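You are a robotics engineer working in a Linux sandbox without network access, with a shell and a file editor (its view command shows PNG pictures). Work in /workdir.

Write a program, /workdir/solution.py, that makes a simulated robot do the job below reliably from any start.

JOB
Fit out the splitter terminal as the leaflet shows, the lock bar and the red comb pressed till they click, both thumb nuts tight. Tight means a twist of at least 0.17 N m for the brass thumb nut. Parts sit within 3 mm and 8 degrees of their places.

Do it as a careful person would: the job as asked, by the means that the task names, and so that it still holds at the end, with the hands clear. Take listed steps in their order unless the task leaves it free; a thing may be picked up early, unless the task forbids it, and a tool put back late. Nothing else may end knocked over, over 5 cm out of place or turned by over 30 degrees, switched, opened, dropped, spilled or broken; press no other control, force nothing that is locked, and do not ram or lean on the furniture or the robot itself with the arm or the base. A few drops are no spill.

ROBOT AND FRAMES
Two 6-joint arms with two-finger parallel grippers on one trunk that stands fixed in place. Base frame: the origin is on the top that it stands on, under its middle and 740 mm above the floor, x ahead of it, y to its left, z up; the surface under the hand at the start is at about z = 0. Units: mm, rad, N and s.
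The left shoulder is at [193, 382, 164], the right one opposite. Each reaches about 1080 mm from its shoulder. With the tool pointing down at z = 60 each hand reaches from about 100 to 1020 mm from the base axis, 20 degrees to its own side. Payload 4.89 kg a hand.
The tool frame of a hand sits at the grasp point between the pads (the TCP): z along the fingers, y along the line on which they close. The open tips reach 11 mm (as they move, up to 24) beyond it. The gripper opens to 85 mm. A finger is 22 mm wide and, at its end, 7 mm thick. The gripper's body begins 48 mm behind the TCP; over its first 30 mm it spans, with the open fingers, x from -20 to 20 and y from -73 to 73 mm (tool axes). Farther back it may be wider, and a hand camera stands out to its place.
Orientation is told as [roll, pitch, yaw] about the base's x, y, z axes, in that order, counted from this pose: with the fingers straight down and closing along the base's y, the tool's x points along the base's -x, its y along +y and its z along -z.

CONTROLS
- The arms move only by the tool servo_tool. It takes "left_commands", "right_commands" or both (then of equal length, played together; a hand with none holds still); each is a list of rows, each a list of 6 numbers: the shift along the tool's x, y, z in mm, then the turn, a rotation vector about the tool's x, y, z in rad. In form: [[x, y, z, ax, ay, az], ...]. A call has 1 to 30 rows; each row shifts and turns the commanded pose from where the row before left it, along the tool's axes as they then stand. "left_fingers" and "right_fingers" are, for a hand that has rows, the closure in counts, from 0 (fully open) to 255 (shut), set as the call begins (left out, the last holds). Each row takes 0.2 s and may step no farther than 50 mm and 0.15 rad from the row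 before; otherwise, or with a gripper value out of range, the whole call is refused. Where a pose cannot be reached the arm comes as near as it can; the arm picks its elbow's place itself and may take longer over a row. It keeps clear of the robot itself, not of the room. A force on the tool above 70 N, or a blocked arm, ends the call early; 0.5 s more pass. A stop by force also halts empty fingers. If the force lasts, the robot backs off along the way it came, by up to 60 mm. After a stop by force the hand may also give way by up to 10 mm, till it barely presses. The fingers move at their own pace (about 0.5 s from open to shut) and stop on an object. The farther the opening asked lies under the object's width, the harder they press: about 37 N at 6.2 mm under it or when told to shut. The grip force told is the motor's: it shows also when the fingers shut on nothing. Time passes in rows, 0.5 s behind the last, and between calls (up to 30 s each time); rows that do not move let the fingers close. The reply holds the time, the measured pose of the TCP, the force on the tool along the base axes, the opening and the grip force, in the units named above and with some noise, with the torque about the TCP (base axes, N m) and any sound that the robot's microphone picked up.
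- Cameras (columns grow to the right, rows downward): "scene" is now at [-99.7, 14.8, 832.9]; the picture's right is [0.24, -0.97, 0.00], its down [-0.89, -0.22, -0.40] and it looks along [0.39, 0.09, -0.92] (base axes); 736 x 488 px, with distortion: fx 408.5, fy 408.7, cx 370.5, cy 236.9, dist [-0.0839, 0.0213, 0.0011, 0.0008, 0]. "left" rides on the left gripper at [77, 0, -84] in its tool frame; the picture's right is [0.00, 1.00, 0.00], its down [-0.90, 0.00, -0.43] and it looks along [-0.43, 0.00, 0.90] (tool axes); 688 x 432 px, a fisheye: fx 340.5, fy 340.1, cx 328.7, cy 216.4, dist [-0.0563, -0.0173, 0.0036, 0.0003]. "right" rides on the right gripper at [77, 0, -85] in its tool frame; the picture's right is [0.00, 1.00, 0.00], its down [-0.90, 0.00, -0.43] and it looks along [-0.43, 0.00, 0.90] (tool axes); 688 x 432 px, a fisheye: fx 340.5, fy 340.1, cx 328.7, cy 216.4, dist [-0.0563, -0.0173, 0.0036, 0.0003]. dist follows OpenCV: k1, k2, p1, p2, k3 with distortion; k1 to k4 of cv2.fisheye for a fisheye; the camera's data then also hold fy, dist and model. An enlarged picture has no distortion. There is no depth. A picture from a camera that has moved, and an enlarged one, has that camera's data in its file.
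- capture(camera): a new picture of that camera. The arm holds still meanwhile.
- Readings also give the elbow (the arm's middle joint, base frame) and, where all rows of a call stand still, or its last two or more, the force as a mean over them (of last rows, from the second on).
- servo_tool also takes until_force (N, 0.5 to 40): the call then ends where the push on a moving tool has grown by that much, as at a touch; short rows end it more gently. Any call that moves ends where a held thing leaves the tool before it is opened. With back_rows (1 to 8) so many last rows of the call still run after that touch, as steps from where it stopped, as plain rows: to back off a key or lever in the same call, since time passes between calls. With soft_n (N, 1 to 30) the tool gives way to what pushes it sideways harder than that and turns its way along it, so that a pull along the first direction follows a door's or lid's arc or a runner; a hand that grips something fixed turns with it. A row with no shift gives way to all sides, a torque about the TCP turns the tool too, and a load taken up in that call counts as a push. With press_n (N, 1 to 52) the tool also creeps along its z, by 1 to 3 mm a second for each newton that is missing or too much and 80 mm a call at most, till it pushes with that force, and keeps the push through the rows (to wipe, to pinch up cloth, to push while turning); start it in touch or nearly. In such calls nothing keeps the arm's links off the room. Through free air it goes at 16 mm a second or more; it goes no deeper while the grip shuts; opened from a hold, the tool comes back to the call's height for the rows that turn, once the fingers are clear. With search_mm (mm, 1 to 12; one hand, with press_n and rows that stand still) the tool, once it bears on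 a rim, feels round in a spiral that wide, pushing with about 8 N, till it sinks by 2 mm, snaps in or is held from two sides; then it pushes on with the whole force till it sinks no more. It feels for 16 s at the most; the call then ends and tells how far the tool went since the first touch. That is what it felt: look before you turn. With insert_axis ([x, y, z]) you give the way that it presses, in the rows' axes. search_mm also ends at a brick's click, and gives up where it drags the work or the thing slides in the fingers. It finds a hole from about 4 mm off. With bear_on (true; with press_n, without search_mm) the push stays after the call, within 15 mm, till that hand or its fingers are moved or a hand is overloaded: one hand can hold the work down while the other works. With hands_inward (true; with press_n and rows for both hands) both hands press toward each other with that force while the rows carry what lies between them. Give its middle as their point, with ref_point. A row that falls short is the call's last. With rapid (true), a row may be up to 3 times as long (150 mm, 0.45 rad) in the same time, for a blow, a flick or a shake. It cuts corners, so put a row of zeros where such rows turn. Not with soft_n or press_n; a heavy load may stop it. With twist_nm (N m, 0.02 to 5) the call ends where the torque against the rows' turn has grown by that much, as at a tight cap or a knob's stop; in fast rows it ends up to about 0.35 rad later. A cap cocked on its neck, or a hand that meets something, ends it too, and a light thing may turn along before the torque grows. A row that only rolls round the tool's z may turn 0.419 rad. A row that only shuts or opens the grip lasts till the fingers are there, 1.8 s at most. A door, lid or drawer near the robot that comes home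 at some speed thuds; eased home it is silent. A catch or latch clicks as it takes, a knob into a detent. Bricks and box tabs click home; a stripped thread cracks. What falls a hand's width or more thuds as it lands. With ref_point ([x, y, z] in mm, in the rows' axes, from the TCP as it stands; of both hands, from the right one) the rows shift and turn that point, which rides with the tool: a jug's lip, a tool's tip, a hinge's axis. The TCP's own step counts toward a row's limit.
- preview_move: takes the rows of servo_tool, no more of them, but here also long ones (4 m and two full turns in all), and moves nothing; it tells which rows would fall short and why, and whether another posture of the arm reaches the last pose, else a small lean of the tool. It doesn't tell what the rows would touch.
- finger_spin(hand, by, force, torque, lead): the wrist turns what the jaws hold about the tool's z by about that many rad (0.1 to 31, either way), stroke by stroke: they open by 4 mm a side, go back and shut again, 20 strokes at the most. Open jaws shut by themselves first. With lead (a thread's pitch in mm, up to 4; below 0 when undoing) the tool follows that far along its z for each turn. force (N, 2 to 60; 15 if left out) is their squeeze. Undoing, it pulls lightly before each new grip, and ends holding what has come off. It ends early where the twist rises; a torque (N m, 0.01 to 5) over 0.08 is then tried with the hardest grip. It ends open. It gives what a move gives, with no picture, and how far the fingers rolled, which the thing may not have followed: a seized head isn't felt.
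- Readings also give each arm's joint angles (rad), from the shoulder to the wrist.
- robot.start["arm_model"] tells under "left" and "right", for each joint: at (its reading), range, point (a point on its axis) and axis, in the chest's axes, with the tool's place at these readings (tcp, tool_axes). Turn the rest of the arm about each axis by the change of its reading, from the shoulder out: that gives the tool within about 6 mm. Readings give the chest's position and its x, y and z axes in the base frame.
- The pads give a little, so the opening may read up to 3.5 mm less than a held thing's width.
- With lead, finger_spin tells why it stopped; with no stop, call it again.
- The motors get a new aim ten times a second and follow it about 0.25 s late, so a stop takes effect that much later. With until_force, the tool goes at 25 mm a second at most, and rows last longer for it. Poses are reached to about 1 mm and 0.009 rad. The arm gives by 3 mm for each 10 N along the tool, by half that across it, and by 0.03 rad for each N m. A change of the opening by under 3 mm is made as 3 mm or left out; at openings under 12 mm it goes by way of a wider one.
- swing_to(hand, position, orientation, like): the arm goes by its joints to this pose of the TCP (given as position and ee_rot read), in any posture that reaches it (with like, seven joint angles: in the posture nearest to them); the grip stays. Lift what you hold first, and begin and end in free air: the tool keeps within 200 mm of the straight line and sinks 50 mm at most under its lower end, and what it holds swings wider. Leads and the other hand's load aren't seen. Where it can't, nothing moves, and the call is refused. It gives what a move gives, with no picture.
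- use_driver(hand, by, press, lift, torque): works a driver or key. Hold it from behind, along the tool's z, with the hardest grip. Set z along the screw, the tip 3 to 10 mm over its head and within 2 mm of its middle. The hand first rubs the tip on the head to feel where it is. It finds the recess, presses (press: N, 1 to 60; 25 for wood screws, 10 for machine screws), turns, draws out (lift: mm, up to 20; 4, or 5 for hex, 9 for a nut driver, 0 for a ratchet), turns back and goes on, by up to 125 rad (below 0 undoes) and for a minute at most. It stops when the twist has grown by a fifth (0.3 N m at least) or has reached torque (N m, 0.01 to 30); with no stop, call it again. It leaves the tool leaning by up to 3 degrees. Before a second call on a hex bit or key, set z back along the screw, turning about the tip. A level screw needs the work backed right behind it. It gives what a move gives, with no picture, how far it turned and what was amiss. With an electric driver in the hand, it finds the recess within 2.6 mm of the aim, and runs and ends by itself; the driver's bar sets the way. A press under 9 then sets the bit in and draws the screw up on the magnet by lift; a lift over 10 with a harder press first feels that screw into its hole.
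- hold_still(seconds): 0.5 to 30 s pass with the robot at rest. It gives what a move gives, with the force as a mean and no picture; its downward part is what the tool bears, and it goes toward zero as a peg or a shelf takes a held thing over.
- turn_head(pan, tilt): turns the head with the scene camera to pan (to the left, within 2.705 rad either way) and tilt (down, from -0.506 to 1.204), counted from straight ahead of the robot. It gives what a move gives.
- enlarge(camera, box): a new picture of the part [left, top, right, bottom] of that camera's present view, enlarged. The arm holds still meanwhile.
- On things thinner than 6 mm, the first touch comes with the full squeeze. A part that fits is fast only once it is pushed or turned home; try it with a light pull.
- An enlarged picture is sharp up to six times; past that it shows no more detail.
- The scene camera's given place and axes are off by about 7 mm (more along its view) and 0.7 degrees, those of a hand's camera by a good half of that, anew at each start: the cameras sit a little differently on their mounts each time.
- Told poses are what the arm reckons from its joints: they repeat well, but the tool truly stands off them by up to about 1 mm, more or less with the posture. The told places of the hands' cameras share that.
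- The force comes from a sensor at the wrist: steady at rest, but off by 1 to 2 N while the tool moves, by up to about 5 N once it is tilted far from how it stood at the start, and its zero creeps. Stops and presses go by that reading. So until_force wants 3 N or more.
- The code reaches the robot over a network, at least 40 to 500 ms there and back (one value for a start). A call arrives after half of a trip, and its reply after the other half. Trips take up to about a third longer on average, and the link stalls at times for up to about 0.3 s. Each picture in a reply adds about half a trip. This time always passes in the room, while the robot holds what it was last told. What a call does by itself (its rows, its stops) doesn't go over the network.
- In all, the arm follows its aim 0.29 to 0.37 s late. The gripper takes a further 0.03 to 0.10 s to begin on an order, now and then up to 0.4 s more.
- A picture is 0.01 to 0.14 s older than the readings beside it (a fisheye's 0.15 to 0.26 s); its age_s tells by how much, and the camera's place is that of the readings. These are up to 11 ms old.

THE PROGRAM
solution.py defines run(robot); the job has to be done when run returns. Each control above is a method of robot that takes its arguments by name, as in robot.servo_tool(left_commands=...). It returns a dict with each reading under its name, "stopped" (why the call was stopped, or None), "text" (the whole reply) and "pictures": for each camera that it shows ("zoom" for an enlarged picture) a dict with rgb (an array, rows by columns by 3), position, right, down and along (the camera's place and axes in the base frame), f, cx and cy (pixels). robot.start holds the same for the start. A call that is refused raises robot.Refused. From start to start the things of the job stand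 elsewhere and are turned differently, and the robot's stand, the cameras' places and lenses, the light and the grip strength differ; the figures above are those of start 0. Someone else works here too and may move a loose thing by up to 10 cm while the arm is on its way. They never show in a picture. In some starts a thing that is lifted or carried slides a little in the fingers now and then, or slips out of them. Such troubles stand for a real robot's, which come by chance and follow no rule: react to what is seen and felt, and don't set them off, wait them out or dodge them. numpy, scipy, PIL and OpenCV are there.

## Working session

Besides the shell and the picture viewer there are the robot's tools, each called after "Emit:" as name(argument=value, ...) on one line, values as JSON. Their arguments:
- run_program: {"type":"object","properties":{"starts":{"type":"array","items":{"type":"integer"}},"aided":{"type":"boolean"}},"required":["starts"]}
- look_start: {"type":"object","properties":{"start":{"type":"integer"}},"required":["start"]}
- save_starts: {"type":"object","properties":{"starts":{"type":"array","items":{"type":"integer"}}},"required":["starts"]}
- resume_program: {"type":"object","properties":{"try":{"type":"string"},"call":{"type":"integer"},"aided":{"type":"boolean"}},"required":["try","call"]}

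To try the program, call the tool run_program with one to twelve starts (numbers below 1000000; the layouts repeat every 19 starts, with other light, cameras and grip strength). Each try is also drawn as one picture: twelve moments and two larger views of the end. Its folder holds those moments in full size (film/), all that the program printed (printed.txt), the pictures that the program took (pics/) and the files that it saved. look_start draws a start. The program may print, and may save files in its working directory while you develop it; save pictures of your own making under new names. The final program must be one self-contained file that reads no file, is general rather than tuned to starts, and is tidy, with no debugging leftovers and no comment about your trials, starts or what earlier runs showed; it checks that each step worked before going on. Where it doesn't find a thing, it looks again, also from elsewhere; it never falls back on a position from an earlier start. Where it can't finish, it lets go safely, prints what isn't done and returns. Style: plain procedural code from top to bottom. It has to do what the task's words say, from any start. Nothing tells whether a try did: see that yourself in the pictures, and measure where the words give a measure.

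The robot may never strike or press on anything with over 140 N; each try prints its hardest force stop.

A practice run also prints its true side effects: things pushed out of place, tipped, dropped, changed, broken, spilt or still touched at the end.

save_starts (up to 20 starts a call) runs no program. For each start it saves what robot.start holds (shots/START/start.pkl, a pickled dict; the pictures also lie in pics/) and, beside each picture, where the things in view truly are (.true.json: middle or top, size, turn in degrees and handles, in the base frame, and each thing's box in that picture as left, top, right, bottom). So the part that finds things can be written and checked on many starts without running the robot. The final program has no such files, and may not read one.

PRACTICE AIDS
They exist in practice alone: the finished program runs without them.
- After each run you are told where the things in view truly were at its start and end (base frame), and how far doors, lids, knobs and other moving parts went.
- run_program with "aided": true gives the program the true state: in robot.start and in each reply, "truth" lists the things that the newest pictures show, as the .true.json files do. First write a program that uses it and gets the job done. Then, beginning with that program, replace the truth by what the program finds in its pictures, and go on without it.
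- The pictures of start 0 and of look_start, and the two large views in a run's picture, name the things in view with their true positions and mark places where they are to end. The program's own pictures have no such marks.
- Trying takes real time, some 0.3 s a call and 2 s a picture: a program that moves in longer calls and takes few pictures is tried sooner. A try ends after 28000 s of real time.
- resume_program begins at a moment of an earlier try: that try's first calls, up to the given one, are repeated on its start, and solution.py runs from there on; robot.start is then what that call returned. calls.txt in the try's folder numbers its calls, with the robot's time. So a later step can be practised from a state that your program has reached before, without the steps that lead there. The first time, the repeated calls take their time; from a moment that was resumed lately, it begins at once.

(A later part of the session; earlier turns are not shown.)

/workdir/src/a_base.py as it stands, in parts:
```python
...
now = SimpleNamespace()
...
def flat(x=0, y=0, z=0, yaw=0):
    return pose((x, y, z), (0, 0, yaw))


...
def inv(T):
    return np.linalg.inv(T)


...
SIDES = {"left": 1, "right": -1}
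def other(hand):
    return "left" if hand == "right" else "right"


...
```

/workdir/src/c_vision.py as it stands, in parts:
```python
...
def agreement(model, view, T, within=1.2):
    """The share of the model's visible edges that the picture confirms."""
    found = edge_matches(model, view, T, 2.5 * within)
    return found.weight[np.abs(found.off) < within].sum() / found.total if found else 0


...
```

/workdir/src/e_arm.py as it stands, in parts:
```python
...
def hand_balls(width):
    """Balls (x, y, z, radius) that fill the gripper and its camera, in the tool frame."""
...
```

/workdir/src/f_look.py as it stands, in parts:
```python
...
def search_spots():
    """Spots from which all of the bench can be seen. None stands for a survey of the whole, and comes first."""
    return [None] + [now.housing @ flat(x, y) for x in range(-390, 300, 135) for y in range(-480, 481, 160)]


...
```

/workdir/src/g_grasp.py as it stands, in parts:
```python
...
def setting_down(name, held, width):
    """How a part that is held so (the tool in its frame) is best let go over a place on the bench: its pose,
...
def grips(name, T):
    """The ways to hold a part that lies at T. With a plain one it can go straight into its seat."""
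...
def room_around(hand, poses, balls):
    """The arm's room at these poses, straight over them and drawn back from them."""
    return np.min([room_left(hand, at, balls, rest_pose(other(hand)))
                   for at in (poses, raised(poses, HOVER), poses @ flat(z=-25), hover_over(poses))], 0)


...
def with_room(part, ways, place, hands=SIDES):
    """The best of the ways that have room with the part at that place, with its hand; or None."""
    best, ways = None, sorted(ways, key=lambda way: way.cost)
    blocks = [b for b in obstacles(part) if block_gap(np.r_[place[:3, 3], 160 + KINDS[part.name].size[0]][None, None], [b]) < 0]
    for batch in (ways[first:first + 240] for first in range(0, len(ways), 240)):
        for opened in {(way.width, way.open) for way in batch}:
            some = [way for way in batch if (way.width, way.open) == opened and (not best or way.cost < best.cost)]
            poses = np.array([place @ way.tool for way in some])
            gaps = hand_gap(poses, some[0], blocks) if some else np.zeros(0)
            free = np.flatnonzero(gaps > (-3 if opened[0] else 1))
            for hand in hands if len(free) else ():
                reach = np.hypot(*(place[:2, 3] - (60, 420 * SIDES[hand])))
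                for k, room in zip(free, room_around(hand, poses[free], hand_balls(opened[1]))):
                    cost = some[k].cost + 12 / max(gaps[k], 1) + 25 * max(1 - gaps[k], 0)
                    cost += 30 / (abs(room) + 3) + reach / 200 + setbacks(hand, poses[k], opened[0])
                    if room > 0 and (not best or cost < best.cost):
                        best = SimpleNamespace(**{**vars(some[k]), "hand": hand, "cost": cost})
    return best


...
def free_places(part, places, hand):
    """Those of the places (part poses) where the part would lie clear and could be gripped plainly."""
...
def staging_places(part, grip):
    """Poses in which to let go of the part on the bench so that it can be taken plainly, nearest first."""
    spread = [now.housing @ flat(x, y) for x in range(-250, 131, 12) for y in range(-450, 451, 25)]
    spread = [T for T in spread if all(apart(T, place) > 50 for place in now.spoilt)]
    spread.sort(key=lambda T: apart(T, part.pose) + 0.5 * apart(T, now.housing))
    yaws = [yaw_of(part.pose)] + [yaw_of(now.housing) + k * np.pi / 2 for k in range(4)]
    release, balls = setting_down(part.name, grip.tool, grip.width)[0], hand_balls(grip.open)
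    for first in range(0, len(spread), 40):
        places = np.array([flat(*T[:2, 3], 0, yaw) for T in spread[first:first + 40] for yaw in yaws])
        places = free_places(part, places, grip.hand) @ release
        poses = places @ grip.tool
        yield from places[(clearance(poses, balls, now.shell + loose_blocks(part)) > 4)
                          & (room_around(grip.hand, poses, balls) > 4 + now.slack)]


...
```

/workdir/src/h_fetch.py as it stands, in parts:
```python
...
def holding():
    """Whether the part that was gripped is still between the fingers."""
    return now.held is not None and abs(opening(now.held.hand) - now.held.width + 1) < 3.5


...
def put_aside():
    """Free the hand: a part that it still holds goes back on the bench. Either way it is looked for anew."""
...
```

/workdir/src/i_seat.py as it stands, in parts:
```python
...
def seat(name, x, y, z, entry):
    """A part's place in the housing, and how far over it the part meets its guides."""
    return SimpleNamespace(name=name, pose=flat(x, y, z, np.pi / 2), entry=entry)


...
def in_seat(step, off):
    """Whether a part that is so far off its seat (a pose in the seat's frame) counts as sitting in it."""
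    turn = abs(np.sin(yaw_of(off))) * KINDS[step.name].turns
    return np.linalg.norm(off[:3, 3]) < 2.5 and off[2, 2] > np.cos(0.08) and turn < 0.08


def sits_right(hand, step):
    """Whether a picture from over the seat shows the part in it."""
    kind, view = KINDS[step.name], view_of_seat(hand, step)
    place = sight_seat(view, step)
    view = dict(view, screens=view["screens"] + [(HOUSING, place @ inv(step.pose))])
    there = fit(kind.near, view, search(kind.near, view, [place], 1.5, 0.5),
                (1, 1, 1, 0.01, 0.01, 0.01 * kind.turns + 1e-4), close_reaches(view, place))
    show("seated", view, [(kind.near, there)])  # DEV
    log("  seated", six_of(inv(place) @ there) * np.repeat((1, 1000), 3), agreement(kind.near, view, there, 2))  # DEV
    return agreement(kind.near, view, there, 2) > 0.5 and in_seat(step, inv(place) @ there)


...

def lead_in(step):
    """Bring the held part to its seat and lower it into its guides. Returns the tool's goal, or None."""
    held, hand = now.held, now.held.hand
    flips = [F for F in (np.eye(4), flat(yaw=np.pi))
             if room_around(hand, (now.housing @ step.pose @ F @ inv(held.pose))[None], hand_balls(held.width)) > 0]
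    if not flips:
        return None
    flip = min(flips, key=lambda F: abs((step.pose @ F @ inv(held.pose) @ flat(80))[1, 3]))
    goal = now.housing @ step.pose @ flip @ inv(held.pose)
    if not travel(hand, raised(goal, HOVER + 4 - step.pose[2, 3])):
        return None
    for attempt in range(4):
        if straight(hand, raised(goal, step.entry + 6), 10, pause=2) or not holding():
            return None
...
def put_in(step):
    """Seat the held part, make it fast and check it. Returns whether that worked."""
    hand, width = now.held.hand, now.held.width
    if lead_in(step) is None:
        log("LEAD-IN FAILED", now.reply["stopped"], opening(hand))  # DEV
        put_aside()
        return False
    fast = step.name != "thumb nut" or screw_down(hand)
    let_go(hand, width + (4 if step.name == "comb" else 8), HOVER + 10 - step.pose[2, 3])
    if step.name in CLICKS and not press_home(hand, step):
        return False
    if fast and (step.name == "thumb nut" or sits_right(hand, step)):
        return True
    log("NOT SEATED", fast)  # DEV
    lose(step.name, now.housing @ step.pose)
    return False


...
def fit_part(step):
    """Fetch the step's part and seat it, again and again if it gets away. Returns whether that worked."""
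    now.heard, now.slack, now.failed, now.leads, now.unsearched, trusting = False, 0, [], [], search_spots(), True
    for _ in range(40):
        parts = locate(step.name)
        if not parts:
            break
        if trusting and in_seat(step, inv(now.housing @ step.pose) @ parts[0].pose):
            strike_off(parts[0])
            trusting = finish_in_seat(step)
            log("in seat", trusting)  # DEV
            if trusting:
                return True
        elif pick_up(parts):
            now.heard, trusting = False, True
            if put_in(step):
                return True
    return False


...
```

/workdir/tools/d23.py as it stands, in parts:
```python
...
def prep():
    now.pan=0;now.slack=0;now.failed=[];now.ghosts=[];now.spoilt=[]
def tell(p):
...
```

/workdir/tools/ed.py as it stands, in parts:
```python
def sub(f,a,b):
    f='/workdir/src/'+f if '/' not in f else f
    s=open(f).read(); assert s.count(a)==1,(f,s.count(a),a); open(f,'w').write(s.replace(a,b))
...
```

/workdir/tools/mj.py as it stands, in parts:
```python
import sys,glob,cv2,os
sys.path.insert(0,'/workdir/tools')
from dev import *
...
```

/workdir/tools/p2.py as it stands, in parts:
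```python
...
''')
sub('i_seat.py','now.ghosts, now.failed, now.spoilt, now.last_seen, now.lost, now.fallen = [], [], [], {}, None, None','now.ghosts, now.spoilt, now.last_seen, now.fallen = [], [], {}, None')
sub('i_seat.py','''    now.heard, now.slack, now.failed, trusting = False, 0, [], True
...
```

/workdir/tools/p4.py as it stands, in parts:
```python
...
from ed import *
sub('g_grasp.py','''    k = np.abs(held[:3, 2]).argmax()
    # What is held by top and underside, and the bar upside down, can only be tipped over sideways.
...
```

```bash
cd /workdir && cat > tools/p5.py <<'E'
import sys,re; sys.path.insert(0,'/workdir/tools')
from ed import *
sub('g_grasp.py','''                    if room > 0 and (not best or cost < best.cost):
                        best = SimpleNamespace(**{**vars(some[k]), "hand": hand, "cost": cost})
''','''                    cost += 25 * (hand not in now.fitters)
                    if room > 0 and (not best or cost < best.cost):
                        plain = some[k].plain and hand in now.fitters
                        best = SimpleNamespace(**{**vars(some[k]), "hand": hand, "cost": cost, "plain": plain})
''')
sub('g_grasp.py','''    release, balls = setting_down(part.name, grip.tool, grip.width)[0], hand_balls(grip.open)
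''','''    release, balls = setting_down(part.name, grip.tool, grip.width)[0], hand_balls(grip.open)
    fitter = grip.hand if grip.hand in now.fitters else other(grip.hand)
''')
sub('g_grasp.py','free_places(part, places, grip.hand) @ release','free_places(part, places, fitter) @ release')
sub('i_seat.py','''def lead_in(step):
    """Bring the held part to its seat and lower it into its guides. Returns the tool's goal, or None."""
    held, hand = now.held, now.held.hand
    flips = [F for F in (np.eye(4), flat(yaw=np.pi))
             if room_around(hand, (now.housing @ step.pose @ F @ inv(held.pose))[None], hand_balls(held.width)) > 0]
''','''def ways_round(hand, step, held, width):
    """The half turns with which the hand, holding the part so (the tool in its frame), has room at the seat."""
    return [flip for flip in (np.eye(4), flat(yaw=np.pi))
            if room_around(hand, (now.housing @ step.pose @ flip @ held)[None], hand_balls(width)) > 0]


def fitters_for(step):
    """The hands that can bring the step's part to its seat."""
    way = next(way for way in grips(step.name, np.eye(4)) if way.plain)
    return [hand for hand in SIDES if ways_round(hand, step, way.tool, way.width)]


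def lead_in(step):
    """Bring the held part to its seat and lower it into its guides. Returns the tool's goal, or None."""
    held, hand = now.held, now.held.hand
    flips = ways_round(hand, step, inv(held.pose), held.width)
''')
sub('i_seat.py','''        put_aside()
        return False
''','''        if holding() and other(hand) in fitters_for(step):
            now.fitters = [other(hand)]
        put_aside()
        return False
''')
sub('i_seat.py','''    now.heard, now.slack, now.failed, now.leads, now.unsearched, trusting = False, 0, [], [], search_spots(), True
''','''    now.heard, now.slack, now.failed, now.leads, trusting = False, 0, [], [], True
    now.unsearched, now.fitters = search_spots(), fitters_for(step)
''')
sub('i_seat.py','''    return agreement(kind.near, view, there, 2) > 0.5 and in_seat(step, inv(place) @ there)''',
'''    least = 0.35 if step.name == "cover" else 0.5       # the cover is clear, and its edges are faint
    return agreement(kind.near, view, there, 2) > least and in_seat(step, inv(place) @ there)''')
E
python tools/p5.py; sed -i 's/now.spoilt=\[\]/now.spoilt=[];now.fitters=list(SIDES)/' tools/d23.py; ./mk; awk '$1>=102 && $1<=125' runs/038_start44/log.txt | cut -c1-170; ls runs/038_start44 | grep -E "^d(10|11|12).*jpg" | tr '\n' ' '; cat tools/mj.py
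```

```text
102 202 seat [-0.24 -0.17 0.34 0.12 -0.23 1.91]
102 202 seated [-0.29 0.21 0.62 0.76 -1.08 -1.37] 0.91
102 202 CHECKPOINT
102 202 choice right 27 41 24.67 lean 0.45 0 0
106 214 look green adapter 0.84 0.84
108 220 take failed green adapter 14.15 40.50 None
122 252 fallen green adapter 3 0.79 [-226.63 254.43 0.89] tilt 0.01 off 0.81
122 252 choice left 34.40 48.40 37.38 lean 0.60 0 0
d102_seated.jpg d106_look.jpg d122_fallen0.jpg d122_fallen1.jpg d122_fallen2.jpg import sys,glob,cv2,os
sys.path.insert(0,'/workdir/tools')
from dev import *
for f in glob.glob('/workdir/v/*'): os.remove(f)
d=glob.glob('/workdir/runs/'+sys.argv[1]+'*')[0];cols=int(sys.argv[2]);size=int(sys.argv[3])
fs=[f for p in sys.argv[4:] for f in sorted(glob.glob(d+'/d'+p+'*.jpg'))]
sheet([label(cv2.imread(f),os.path.basename(f)[:-4]) for f in fs],cols,'/workdir/v/a.png',size)
```

```bash
cd /workdir; ls; ls src tools; wc -l src/*.py solution.py; cat mk mkfinal; cat exp.py | head
```

```text
__pycache__
dbg.py
exp.py
meas
mk
mkfinal
pics
runs
shots
solution.py
src
start0
tools
v
src:
a_base.py
b_models.py
c_vision.py
d_find.py
e0_fallen.py
e_arm.py
f_look.py
g_grasp.py
h_fetch.py
i_seat.py

tools:
d1.py
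d10.py
d11.py
d12.py
d13.py
d14.py
d15.py
d16.py
d17.py
d18.py
d19.py
d2.py
d20.py
d21.py
d22.py
d23.py
d24.py
d25.py
d26.py
d27.py
d28.py
d29.py
d3.py
d30.py
d31.py
d32.py
d4.py
d5.py
d6.py
d7.py
d8.py
d9.py
dev.py
dims.py
dl.py
e1.py
ed.py
exp_case.py
exp_drop1.py
exp_drop2.py
exp_whole.py
fit0.py
geo.py
h1.py
h2.py
h3.py
kin.py
lf.py
lg.py
ls.py
mj.py
mont.py
mv.py
order.py
p1.py
p2.py
p3.py
p4.py
p5.py
pm.py
pr.py
pz.py
src_027
src_030
truth.py
   123 src/a_base.py
   134 src/b_models.py
   212 src/c_vision.py
   177 src/d_find.py
   166 src/e0_fallen.py
   222 src/e_arm.py
   230 src/f_look.py
   201 src/g_grasp.py
   248 src/h_fetch.py
   252 src/i_seat.py
  1992 solution.py
  3957 total
#!/bin/sh
cd /workdir; cat src/*.py dbg.py exp.py > solution.py; python -m py_compile solution.py
#!/bin/sh
cd /workdir; cat src/*.py | grep -v '# DEV$' > solution.py; python -m py_compile solution.py && python tools/order.py solution.py
```

```bash
cd /workdir; cat src/a_base.py src/b_models.py src/c_vision.py
```

```text
"""Fit out the splitter terminal: find the parts, seat them in the leaflet's order, check each."""
import itertools
from types import SimpleNamespace

import cv2
import numpy as np
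from scipy.optimize import least_squares
from scipy.spatial import ConvexHull
from scipy.spatial.transform import Rotation

# All that is known at the moment: the robot, its last reply, the bench and the parts.
now = SimpleNamespace()


# ---------------------------------------------------------------- poses (4 x 4, mm and rad)

def pose(shift=(0, 0, 0), turn=(0, 0, 0)):
    T = np.eye(4)
    T[:3, :3] = cv2.Rodrigues(np.array(turn, float))[0]
    T[:3, 3] = shift
    return T


def flat(x=0, y=0, z=0, yaw=0):
    return pose((x, y, z), (0, 0, yaw))


def raised(T, height):
    return pose((0, 0, height)) @ T


def twist(six):
    return pose(six[:3], six[3:])


def six_of(T):
    return np.r_[T[:3, 3], Rotation.from_matrix(T[:3, :3]).as_rotvec()]


def inv(T):
    return np.linalg.inv(T)


def carry(T, points):
    return np.asarray(points, float) @ T[:3, :3].T + T[:3, 3]


def yaw_of(T):
    return np.arctan2(T[1, 0], T[0, 0])


def apart(A, B):
    """Distance between two poses, seen from above."""
    return np.hypot(*(A[:2, 3] - B[:2, 3]))


def near_pose(A, B, shift, turn):
    return (np.abs(six_of(inv(A) @ B)) < np.repeat((shift, turn), 3)).all()


def unit(v):
    return v / np.maximum(np.linalg.norm(v, axis=-1, keepdims=True), 1e-9)


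def lies_flat(T):
    """Whether a part at that pose stands upright on the bench."""
    return T[2, 2] > 0.99 and abs(T[2, 3]) < 2.5


def flattened(T):
    return flat(*T[:2, 3], 0, yaw_of(T))


UP = np.array([0.0, 0.0, 1.0])
DOWN = pose(turn=(0, np.pi, 0))
SIDES = {"left": 1, "right": -1}


def other(hand):
    return "left" if hand == "right" else "right"


def tool(hand):
    turn = Rotation.from_euler("xyz", now.reply[hand + "_ee_rot"]).as_rotvec()
    return pose(now.reply[hand + "_position"], turn) @ DOWN


def opening(hand):
    return now.reply[hand + "_gripper_width"]


# ---------------------------------------------------------------- obstacles (boxes) and what moves among them (balls)

def block(T, x0, x1, y0, y1, z0, z1):
    """A box-shaped obstacle: the transform into its own frame and its half sizes."""
    low, high = np.array([x0, y0, z0]), np.array([x1, y1, z1])
    return inv(T @ pose((low + high) / 2)), (high - low) / 2


def blocks_of(solids, T):
    """A box round each solid; round a wide cylinder, four that make an octagon."""
    blocks = []
    for solid in solids:
        low, high = np.min(solid, 0), np.max(solid, 0)
        middle, (x, y, _) = T @ flat(*(low + high)[:2] / 2), (high - low) / 2
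        sides = [(k * np.pi / 4, 0.42 * x) for k in range(4)] if len(solid) > 32 and x > 7 else [(0, y)]
        blocks += [block(middle @ flat(yaw=yaw), -x, x, -y, y, low[2], high[2]) for yaw, y in sides]
    return blocks


def block_gap(balls, blocks):
    gap = np.full(len(balls), 99.0)
    for into, half in blocks:
        out = np.abs(carry(into, balls[..., :3])) - half
        distance = np.linalg.norm(np.maximum(out, 0), axis=-1) + np.minimum(out.max(-1), 0)
        gap = np.minimum(gap, (distance - balls[..., 3]).min(1))
    return gap


def clearance(poses, balls, blocks):
    centres = balls[:, :3] @ poses[:, :3, :3].transpose(0, 2, 1) + poses[:, None, :3, 3]
    return block_gap(np.dstack([centres, np.tile(balls[:, 3], (len(poses), 1))]), blocks)


# ---------------------------------------------------------------- shapes of the things

def rect(x0, x1, y0, y1, z):
    return [(x0, y0, z), (x1, y0, z), (x1, y1, z), (x0, y1, z)]


def ring(x, y, r, z, corners=32):
    return [(x + r * np.cos(a), y + r * np.sin(a), z)
            for a in np.arange(corners) * 2 * np.pi / corners]


def box(x0, x1, y0, y1, z0, z1):
    return rect(x0, x1, y0, y1, z0) + rect(x0, x1, y0, y1, z1)


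def rod(x, y, r, z0, z1):
    return ring(x, y, r, z0) + ring(x, y, r, z1)


def both(solids):
    return solids + [np.array(s) * (1, -1, 1) for s in solids]


def four(solids):
    return both(solids + [np.array(s) * (-1, 1, 1) for s in solids])


def shape(solids, marks=()):
    """Edges of convex solids and of outlines drawn on them (anticlockwise), with the faces at each edge."""
    ends, faces, owner, hulls = [], [], [], []
    for k, solid in enumerate(solids):
        hull = ConvexHull(solid)
        hulls.append(np.unique(hull.equations.round(6), axis=0))
        for f, (corners, neighbours) in enumerate(zip(hull.simplices, hull.neighbors)):
            for c, g in enumerate(neighbours):
                a, b = hull.equations[f, :3], hull.equations[g, :3]
                if g > f and a @ b < 0.9999:
                    ends.append(hull.points[np.delete(corners, c)])
                    faces.append((a, b))
                    owner.append(k)
    for mark in map(np.array, marks):
        facing = unit(np.cross(mark, np.roll(mark, -1, axis=0)).sum(0)) if len(mark) > 2 else (0, 0, 1)
        for a, b in zip(mark, np.roll(mark, 1, axis=0)):
            ends.append((a, b))
            faces.append((facing, (0, 0, 0)))
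            owner.append(-1)
    return SimpleNamespace(ends=np.array(ends, float), faces=np.array(faces, float), owner=np.array(owner),
                           sharp=np.array([np.dot(a, b) < 0.9 for a, b in faces]), hulls=hulls, solids=solids)


def housing_shape():
    """Origin on the bench between the two studs, x toward the back wall, y to the left."""
    solids = both([
        rod(0, 58, 2.95, 5, 53) + ring(0, 58, 2, 53.9),                              # stud
        rod(0, 105, 6, 5, 13.8) + ring(0, 105, 4, 16.8),                             # peg
        rod(-83, 129.1, 2, 24.5, 31.8) + ring(-83, 129.1, 1.2, 33.3),                # pin
        box(-112, 65, 137.3, 139.5, 5, 31),                                          # side wall
        box(62, 65, 53.5, 137.3, 5, 29) + rect(62.45, 64.55, 54.65, 137.3, 31),      # back wall
        box(62, 65, 36.5, 53.5, 5, 14.8)])                                           # notch
    solids += four([
        box(23.55, 26.95, 24.1, 40.5, 5, 9) + rect(24.6, 26.95, 24.1, 40.5, 10.8),   # brackets
        box(12.1, 26.95, 40.5, 43.9, 5, 9) + rect(12.1, 26.95, 41.55, 43.9, 10.8)])
    solids += [box(62, 65, -36.5, 36.5, 5, 29) + rect(62.45, 64.55, -35.35, 35.35, 31),
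               box(-115.1, -112.1, -137.3, 137.3, 5, 10.6),                          # front wall
               box(-87.95, -78.05, -135.2, 135.2, 5, 14.1)]                          # port rail
    solids += both([box(-87.95, -78.05, 123.5, 135.2, 14.1, 24.5)])
    solids += [box(-87.95, -78.05, y - 2.5, y + 2.5, 14.1, 24.5) for y in (-84, -42, 0, 42, 84)]
    for port in (21, 63, 105):
        jaws = four([box(1.9, 4.95, 13.3, 18.5, 14.1, 22.6) + rect(3, 4.95, 14.45, 18.5, 24.5)])
        solids += both([jaw + np.array((-83, port, 0)) for jaw in jaws])
    return shape(solids)


def slab(x, y, z0, z1):
    return box(-x, x, -y, y, z0, z1)


def holes(x, r, z):
    return [ring(-x, 0, r, z), ring(x, 0, r, z)]


def underside(marks):
    return [np.array(mark)[::-1] for mark in marks]


def part_kind(solids, marks=(), turns=True, tip=2.5, widths=None, shifts=(0,), near=None, whole=None):
    """Origin in the middle of the underside, x the long way. It is held across y (or across x, if a
    second width is given), with the finger tips that far over its underside, at one of the shifts.
    near is a finer shape for close pictures, whole the shape from all sides."""
    kind = shape(solids, marks)
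    kind.size, kind.turns, kind.tip, kind.shifts = np.vstack(solids).max(0), turns, tip, shifts
    kind.widths, kind.near, kind.whole = widths or (2 * kind.size[1],), near or kind, whole or near or kind
    return kind


HOUSING = housing_shape()
TABS = shape(both([box(24, 50, 139, 163, 0, 9), box(-86, -60, 139, 163, 0, 9)]))
HOUSING_FLOOR = [box(-115, 65, -139.5, 139.5, 0, 4.2)] + TABS.solids
SHELL = shape([box(-115, -112, -139.5, 139.5, 0, 10.6), box(-112, 65, -139.5, 139.5, 0, 31),
               box(24, 50, -163, 163, 0, 8), box(-86, -60, -163, 163, 0, 8)])
ADAPTER = part_kind([slab(12.7, 13.5, 0, 9.2), box(12.7, 17.2, -1.2, 1.2, 0, 9.2), box(-17.2, -12.7, -1.2, 1.2, 0, 9.2)],
                    widths=(27, 34.4))
GROMMET = both([box(-12, 12, 1.9, 7, 0, 16)]) + [slab(8.1, 1.9, 2, 16)]
KINDS = {
    "green adapter": ADAPTER,
    "blue adapter": ADAPTER,
    "lock bar": part_kind([slab(135, 6, 0, 10)], holes(129.5, 2.4, 10), shifts=(48, 70, 95, 122),
                          whole=shape([slab(135, 6, 0, 10)], holes(129.5, 2.4, 10) + underside(holes(129.5, 2.4, 0)))),
    "grommet": part_kind(GROMMET, tip=5, widths=(14, 24), whole=shape(GROMMET, [
        carry(flat(yaw=yaw) @ pose((0, -7, 9), (np.pi / 2, 0, 0)), ring(0, 0, 4.7, 0, 16)) for yaw in (0, np.pi)])),
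    "drum": part_kind([rod(0, 0, 26, 18.5, 20), rod(0, 0, 23, 0, 18.5)],
                      [ring(0, 0, r, 20) for r in (21, 10, 6.4)] + underside([ring(0, 0, 7, 0)]), turns=False, tip=9),
    "splitter": part_kind([slab(40, 23, 0, 14)], [rect(-30.2, 30.2, -16.2, 16.2, 14)], tip=4, shifts=(0, 22, -22)),
    "spacer": part_kind([ring(0, 0, 8, 17.3) + [(0, 0, 13)]],       # its top alone: the side mirrors the bench
                        [ring(0, 0, 4.2, 18), ring(0, 0, 3.3, 17.3)], turns=False, tip=6,
                        whole=shape([rod(0, 0, 8, 0, 18)], [ring(0, 0, 3.8, 18)] + underside([ring(0, 0, 3.8, 0)]))),
    "cassette": part_kind(
        both([box(-70, 70, 25, 28, 0, 11.3)]) + [box(67, 70, -25, 25, 0, 11.3), box(-70, -67, -25, 25, 0, 11.3),
                                                 slab(67, 25, 0, 2), rod(58, 0, 7, 2, 11.3), rod(-58, 0, 7, 2, 11.3)]
        + four([box(20.6, 23.1, 7, 15, 2, 6.7), box(12, 20.6, 12.6, 15, 2, 6.7)]), holes(58, 3.5, 11.3),
        tip=3, shifts=(0, 25, -25, 50, -50)),
    "comb": part_kind([slab(20, 12, 0, 7.5)], tip=3.5, widths=(24, 40), near=shape(
        [slab(20, 12, 0, 4)] + [box(-20, 20, y - 0.5, y + 0.5, 4, 7.5) for y in np.linspace(-11.5, 11.5, 7)]),
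        whole=shape([slab(20, 12, 0, 7.5)], [[(-20, y, 7.5), (20, y, 7.5)] for y in np.linspace(-11.5, 11.5, 7)[1:-1]])),
    "cover": part_kind([slab(70, 28, 0, 3), slab(12, 6, 3, 14) + rect(-11, 11, -5, 5, 15)], holes(58, 3.5, 3),
                       tip=5.5, widths=(12, 24)),
    "thumb nut": part_kind([rod(0, 0, 12.2, 5.5, 18)], [ring(0, 0, 3.3, 18)], turns=False, tip=7, widths=(24.8,),
                           whole=shape([rod(0, 0, 12.2, 5.5, 18), rod(0, 0, 8, 0, 5.5)],
                                       [ring(0, 0, 3.3, 18)] + underside([ring(0, 0, 3.3, 0)])))}
BAR_ENDS = shape([], holes(129.5, 2.4, 10) + [[(x, -6, 10), (x, 6, 10)] for x in (-135, 135)])
LEAFLET = shape([box(0, 310, -210, 210, -3, 0)],
                [rect(7, 94.5, -202, 202, 0), rect(7, 94.5, -40.5, 121.5, 0), rect(11, 77, -172.5, -69, 0)])
LEAFLET_LEAN = pose(turn=(0, -1.06, 0))

# ---------------------------------------------------------------- fitting shapes to pictures

def told_pose(picture):
    u, _, vt = np.linalg.svd(np.array([picture[k] for k in ("right", "down", "along")], float).T)
    told = pose(picture["position"])
    told[:3, :3] = u @ vt
    return told


def as_view(picture, camera):
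    """A picture with its camera's pose: as told (for a hand, by way of the tool's), and corrected."""
    told = told_pose(picture) if camera == "scene" else tool(camera) @ now.on_tool[camera]
    return dict(picture, told=told, eye=told @ now.mount[camera], camera=camera, screens=[])


def pixels(view, points):
    """Where points of the camera's frame show in the picture."""
    x, y, z = np.moveaxis(points, -1, 0)
    k = view.get("dist")
    if view.get("model") == "fisheye":
        r = np.hypot(x, y) + 1e-9
        t = np.minimum(np.arctan2(r, z), 1.5)
        s = t * np.polyval([*k[::-1], 1], t * t) / r
        x, y = x * s, y * s
    else:
        x, y = x / np.maximum(z, 1e-3), y / np.maximum(z, 1e-3)
        if view.get("model") == "radial":
            r2 = x * x + y * y
            s = np.polyval([k[4], k[1], k[0], 1], r2)
            x, y = (x * s + 2 * k[2] * x * y + k[3] * (r2 + 2 * x * x),
                    y * s + 2 * k[3] * x * y + k[2] * (r2 + 2 * y * y))
    return np.stack([view["f"] * x + view["cx"], view.get("fy", view["f"]) * y + view["cy"]], -1)


def shown(view, T, points):
    return pixels(view, carry(inv(view["eye"]) @ T, points))


def zoom(view, T):
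    """Pixels for each millimetre at that place."""
    return view["f"] / np.linalg.norm(T[:3, 3] - view["eye"][:3, 3])


def framed(view, uv):
    rows, columns = view["rgb"].shape[:2]
    return ((uv > 4) & (uv < (columns - 5, rows - 5))).all(-1)


def sample(image, uv, border=cv2.BORDER_REPLICATE):
    uv = np.asarray(uv, np.float32)
    return cv2.remap(image, uv[..., 0], uv[..., 1], cv2.INTER_LINEAR, borderMode=border)


def smoothed(view, sigma):
    if ("smooth", sigma) not in view:
        root = np.sqrt(view["rgb"].astype(np.float32) + 4)
        view["smooth", sigma] = cv2.GaussianBlur(root, (0, 0), sigma)
    return view["smooth", sigma]


def behind(hull, eye, points, skin):
    """Which points a convex solid, grown by skin, hides from the eye."""
    rate = (points - eye) @ hull[:, :3].T
    t = (skin - hull[:, :3] @ eye - hull[:, 3]) / np.where(np.abs(rate) < 1e-9, 1e-9, rate)
    return np.where(rate < 0, t, 0).max(1, initial=0) < np.where(rate >= 0, t, 1).min(1, initial=1)


def screened(view, points):
    """Which points (base frame) lie behind the things known to stand before the camera."""
    hidden = np.zeros(len(points), bool)
    for model, T in view["screens"]:
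        eye, local = carry(inv(T), view["eye"][:3, 3]), carry(inv(T), points)
        for hull in model.hulls:
            hidden |= behind(hull, eye, local, 0.3)
    return hidden


def edges_facing(model, eye):
    """Which of the model's edges are sharp and turned toward the eye, or are the rim of a round side."""
    facing = np.einsum("ijk,ik->ij", model.faces, unit(eye - model.ends[:, 0])) > 0.45 * (model.owner[:, None] < 0)
    return np.where(model.sharp, facing.any(1), facing[:, 0] != facing[:, 1])


def in_sight(model, eye, points, edge):
    """Which of these points, on those edges, the model's own solids leave in sight."""
    seen, owner = np.ones(len(points), bool), model.owner[edge]
    for k, hull in enumerate(model.hulls):
        seen[seen] = ~behind(hull, eye, points[seen], np.where(owner[seen] < 0, -0.05, 0.02)[:, None]) | (owner[seen] == k)
    return seen


def outline(model, view, T, spacing):
    """Points on the model's visible edges, with the edges' directions and the points' weights."""
    eye = carry(inv(T), view["eye"][:3, 3])
    a, b = model.ends[:, 0], model.ends[:, 1]
    edges = np.flatnonzero(edges_facing(model, eye))
    across = np.linalg.norm(np.cross(b - a, unit(eye - a)), axis=1)
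    length = (across * view["f"] / np.linalg.norm(eye - a, axis=1) / spacing)[edges]
    count = np.clip(length, 1, 200).astype(int)
    edge, weight = np.repeat(edges, count), np.repeat(np.minimum(length, 1), count)
    share = (np.arange(count.sum()) - np.repeat(count.cumsum() - count, count) + 0.5)
    points = a[edge] + (share / np.repeat(count, count))[:, None] * (b - a)[edge]
    keep = np.flatnonzero(framed(view, shown(view, T, points)))
    keep = keep[~screened(view, carry(T, points[keep]))]
    keep = keep[in_sight(model, eye, points[keep], edge[keep])]
    return points[keep], unit(b - a)[edge[keep]], weight[keep]


def normals(view, T, points, ways):
    uv = shown(view, T, points)
    return uv, unit(shown(view, T, points + 0.05 * ways) - uv)[:, ::-1] * (1, -1)


def edge_matches(model, view, T, reach, spacing=6):
    """For each point of the outline, the picture's edge next to it, within about reach pixels."""
    points, ways, weight = outline(model, view, T, spacing)
    if len(points) < 8:
        return None
    uv, normal = normals(view, T, points, ways)
    sigma = 0.8 if reach < 4 else 1.3 if reach < 12 else 2.5
    step = 0.6 * sigma
    offsets = np.arange(-int(reach / step) - 2, int(reach / step) + 3) * step
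    line = uv[:, None] + offsets[:, None] * normal[:, None]
    along = (normal[:, ::-1] * (1, -1))[:, None]
    profile = sum(sample(smoothed(view, sigma), line + s * along) for s in (-2, 0, 2)) / 3
    slope = np.linalg.norm(profile[:, 2:] - profile[:, :-2], axis=2)
    before, here, after, offsets = slope[:, :-2], slope[:, 1:-1], slope[:, 2:], offsets[2:-2]
    peaks = np.where((here >= before) & (here > after), here, 0)
    best = np.arange(len(uv)), (peaks * np.exp(-(offsets / reach) ** 2)).argmax(1)
    bend = np.minimum(before - 2 * here + after, -1e-6)
    off = offsets[best[1]] + step * np.clip(0.5 * (before - after) / bend, -0.5, 0.5)[best]
    return SimpleNamespace(points=points, normal=normal, uv=uv + off[:, None] * normal, off=off,
                           weight=weight * np.clip((peaks[best] - 0.15) / 0.8, 0, 1), total=weight.sum(), share=weight)


def adjust(model, views, place, sigma, reaches, spacing=6):
    """Least squares on edges. place(view, x) gives the model's pose in that view's camera frame
    for the unknowns x, which are expected within about sigma of zero."""
    sigma = np.array(sigma, float)
    x = np.zeros(len(sigma))
    for reach in reaches:
        rows = []
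        for view in views:
            found = edge_matches(model, view, view["eye"] @ place(view, x), reach, spacing)
            if found:
                error = np.array([
                    ((pixels(view, carry(place(view, x + d), found.points)) - found.uv) * found.normal).sum(1)
                    for d in np.vstack([0 * sigma, np.diag(sigma) * 0.01])])
                rows.append(((error[1:] - error[0]).T * 100, error[0], found.weight))
        if not rows:
            break
        J, error, weight = map(np.concatenate, zip(*rows))
        change = np.zeros(len(x))
        for width in (0.7, 0.42, 0.28, 0.21):
            w = weight / (1 + ((error + J @ change) / (width * reach)) ** 2) ** 2 / (0.7 * reach) ** 2
            change = -np.linalg.solve(J.T @ (J * w[:, None]) + np.eye(len(x)), J.T @ (w * error) + x / sigma)
        x = x + change * sigma
    return x


def agreement(model, view, T, within=1.2):
    """The share of the model's visible edges that the picture confirms."""
    found = edge_matches(model, view, T, 2.5 * within)
    return found.weight[np.abs(found.off) < within].sum() / found.total if found else 0


def fit(model, view, T, sigma, reaches=(5, 3.5, 2.5, 2)):
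    x = adjust(model, [view], lambda v, x: inv(v["eye"]) @ T @ twist(x), sigma, reaches)
    return T @ twist(x)


def slopes(view, sigma):
    """The picture's slope at each pixel, squared as a complex number: its angle is twice the normal's."""
    gx, gy = (cv2.Sobel(smoothed(view, sigma), -1, 1 - k, k) / 6.4 for k in (0, 1))
    return ((gx + 1j * gy) ** 2).sum(2)


def thin_edges(view, sigma, floor=0):
    """The picture's edges, so far as they are steeper than the floor, as thin lines of such numbers."""
    field = slopes(view, sigma)
    strength = np.sqrt(np.abs(field)) + 1e-6
    normal = np.sqrt(field) / strength
    grid, step = np.dstack(np.indices(strength.shape)[::-1]), np.dstack([normal.real, normal.imag])
    crest = strength >= np.maximum(sample(strength, grid + step), sample(strength, grid - step))
    return normal ** 2 * crest * np.clip(((strength - floor) * sigma - 0.06) / 0.3, 0, 1)


def edge_field(view, blur):
    """Those lines, blurred."""
    if ("edges", blur) not in view:
        field = view["new edges"] if "new edges" in view else thin_edges(view, max(0.8, blur / 2))
        view["edges", blur] = cv2.GaussianBlur(np.dstack([field.real, field.imag]), (0, 0), blur)
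    return view["edges", blur]


def search(model, view, starts, radius, step):
    """The best of these poses, each tried on a grid of level shifts (radius in mm, or one for x and y)."""
    blur = max(1.0, round(step * zoom(view, starts[0])) / 2)
    lines = [np.arange(-int(r / step), int(r / step) + 1) * step for r in np.broadcast_to(radius, 2)]
    shifts = carry(flat(yaw=yaw_of(starts[len(starts) // 2])), list(itertools.product(*lines, [0])))
    best, top = starts[0], 0
    for T in starts:
        points, ways, weight = outline(model, view, T, 4 * blur)
        if len(points) < 8:
            continue
        nx, ny = normals(view, T, points, ways)[1].T
        field = sample(edge_field(view, blur), shown(view, np.eye(4), carry(T, points) + shifts[:, None]))
        score = (field[..., 0] * (nx * nx - ny * ny) + field[..., 1] * 2 * nx * ny) @ weight / weight.sum()
        if score.max() > top:
            best, top = pose(shifts[score.argmax()]) @ T, score.max()
    return best
```

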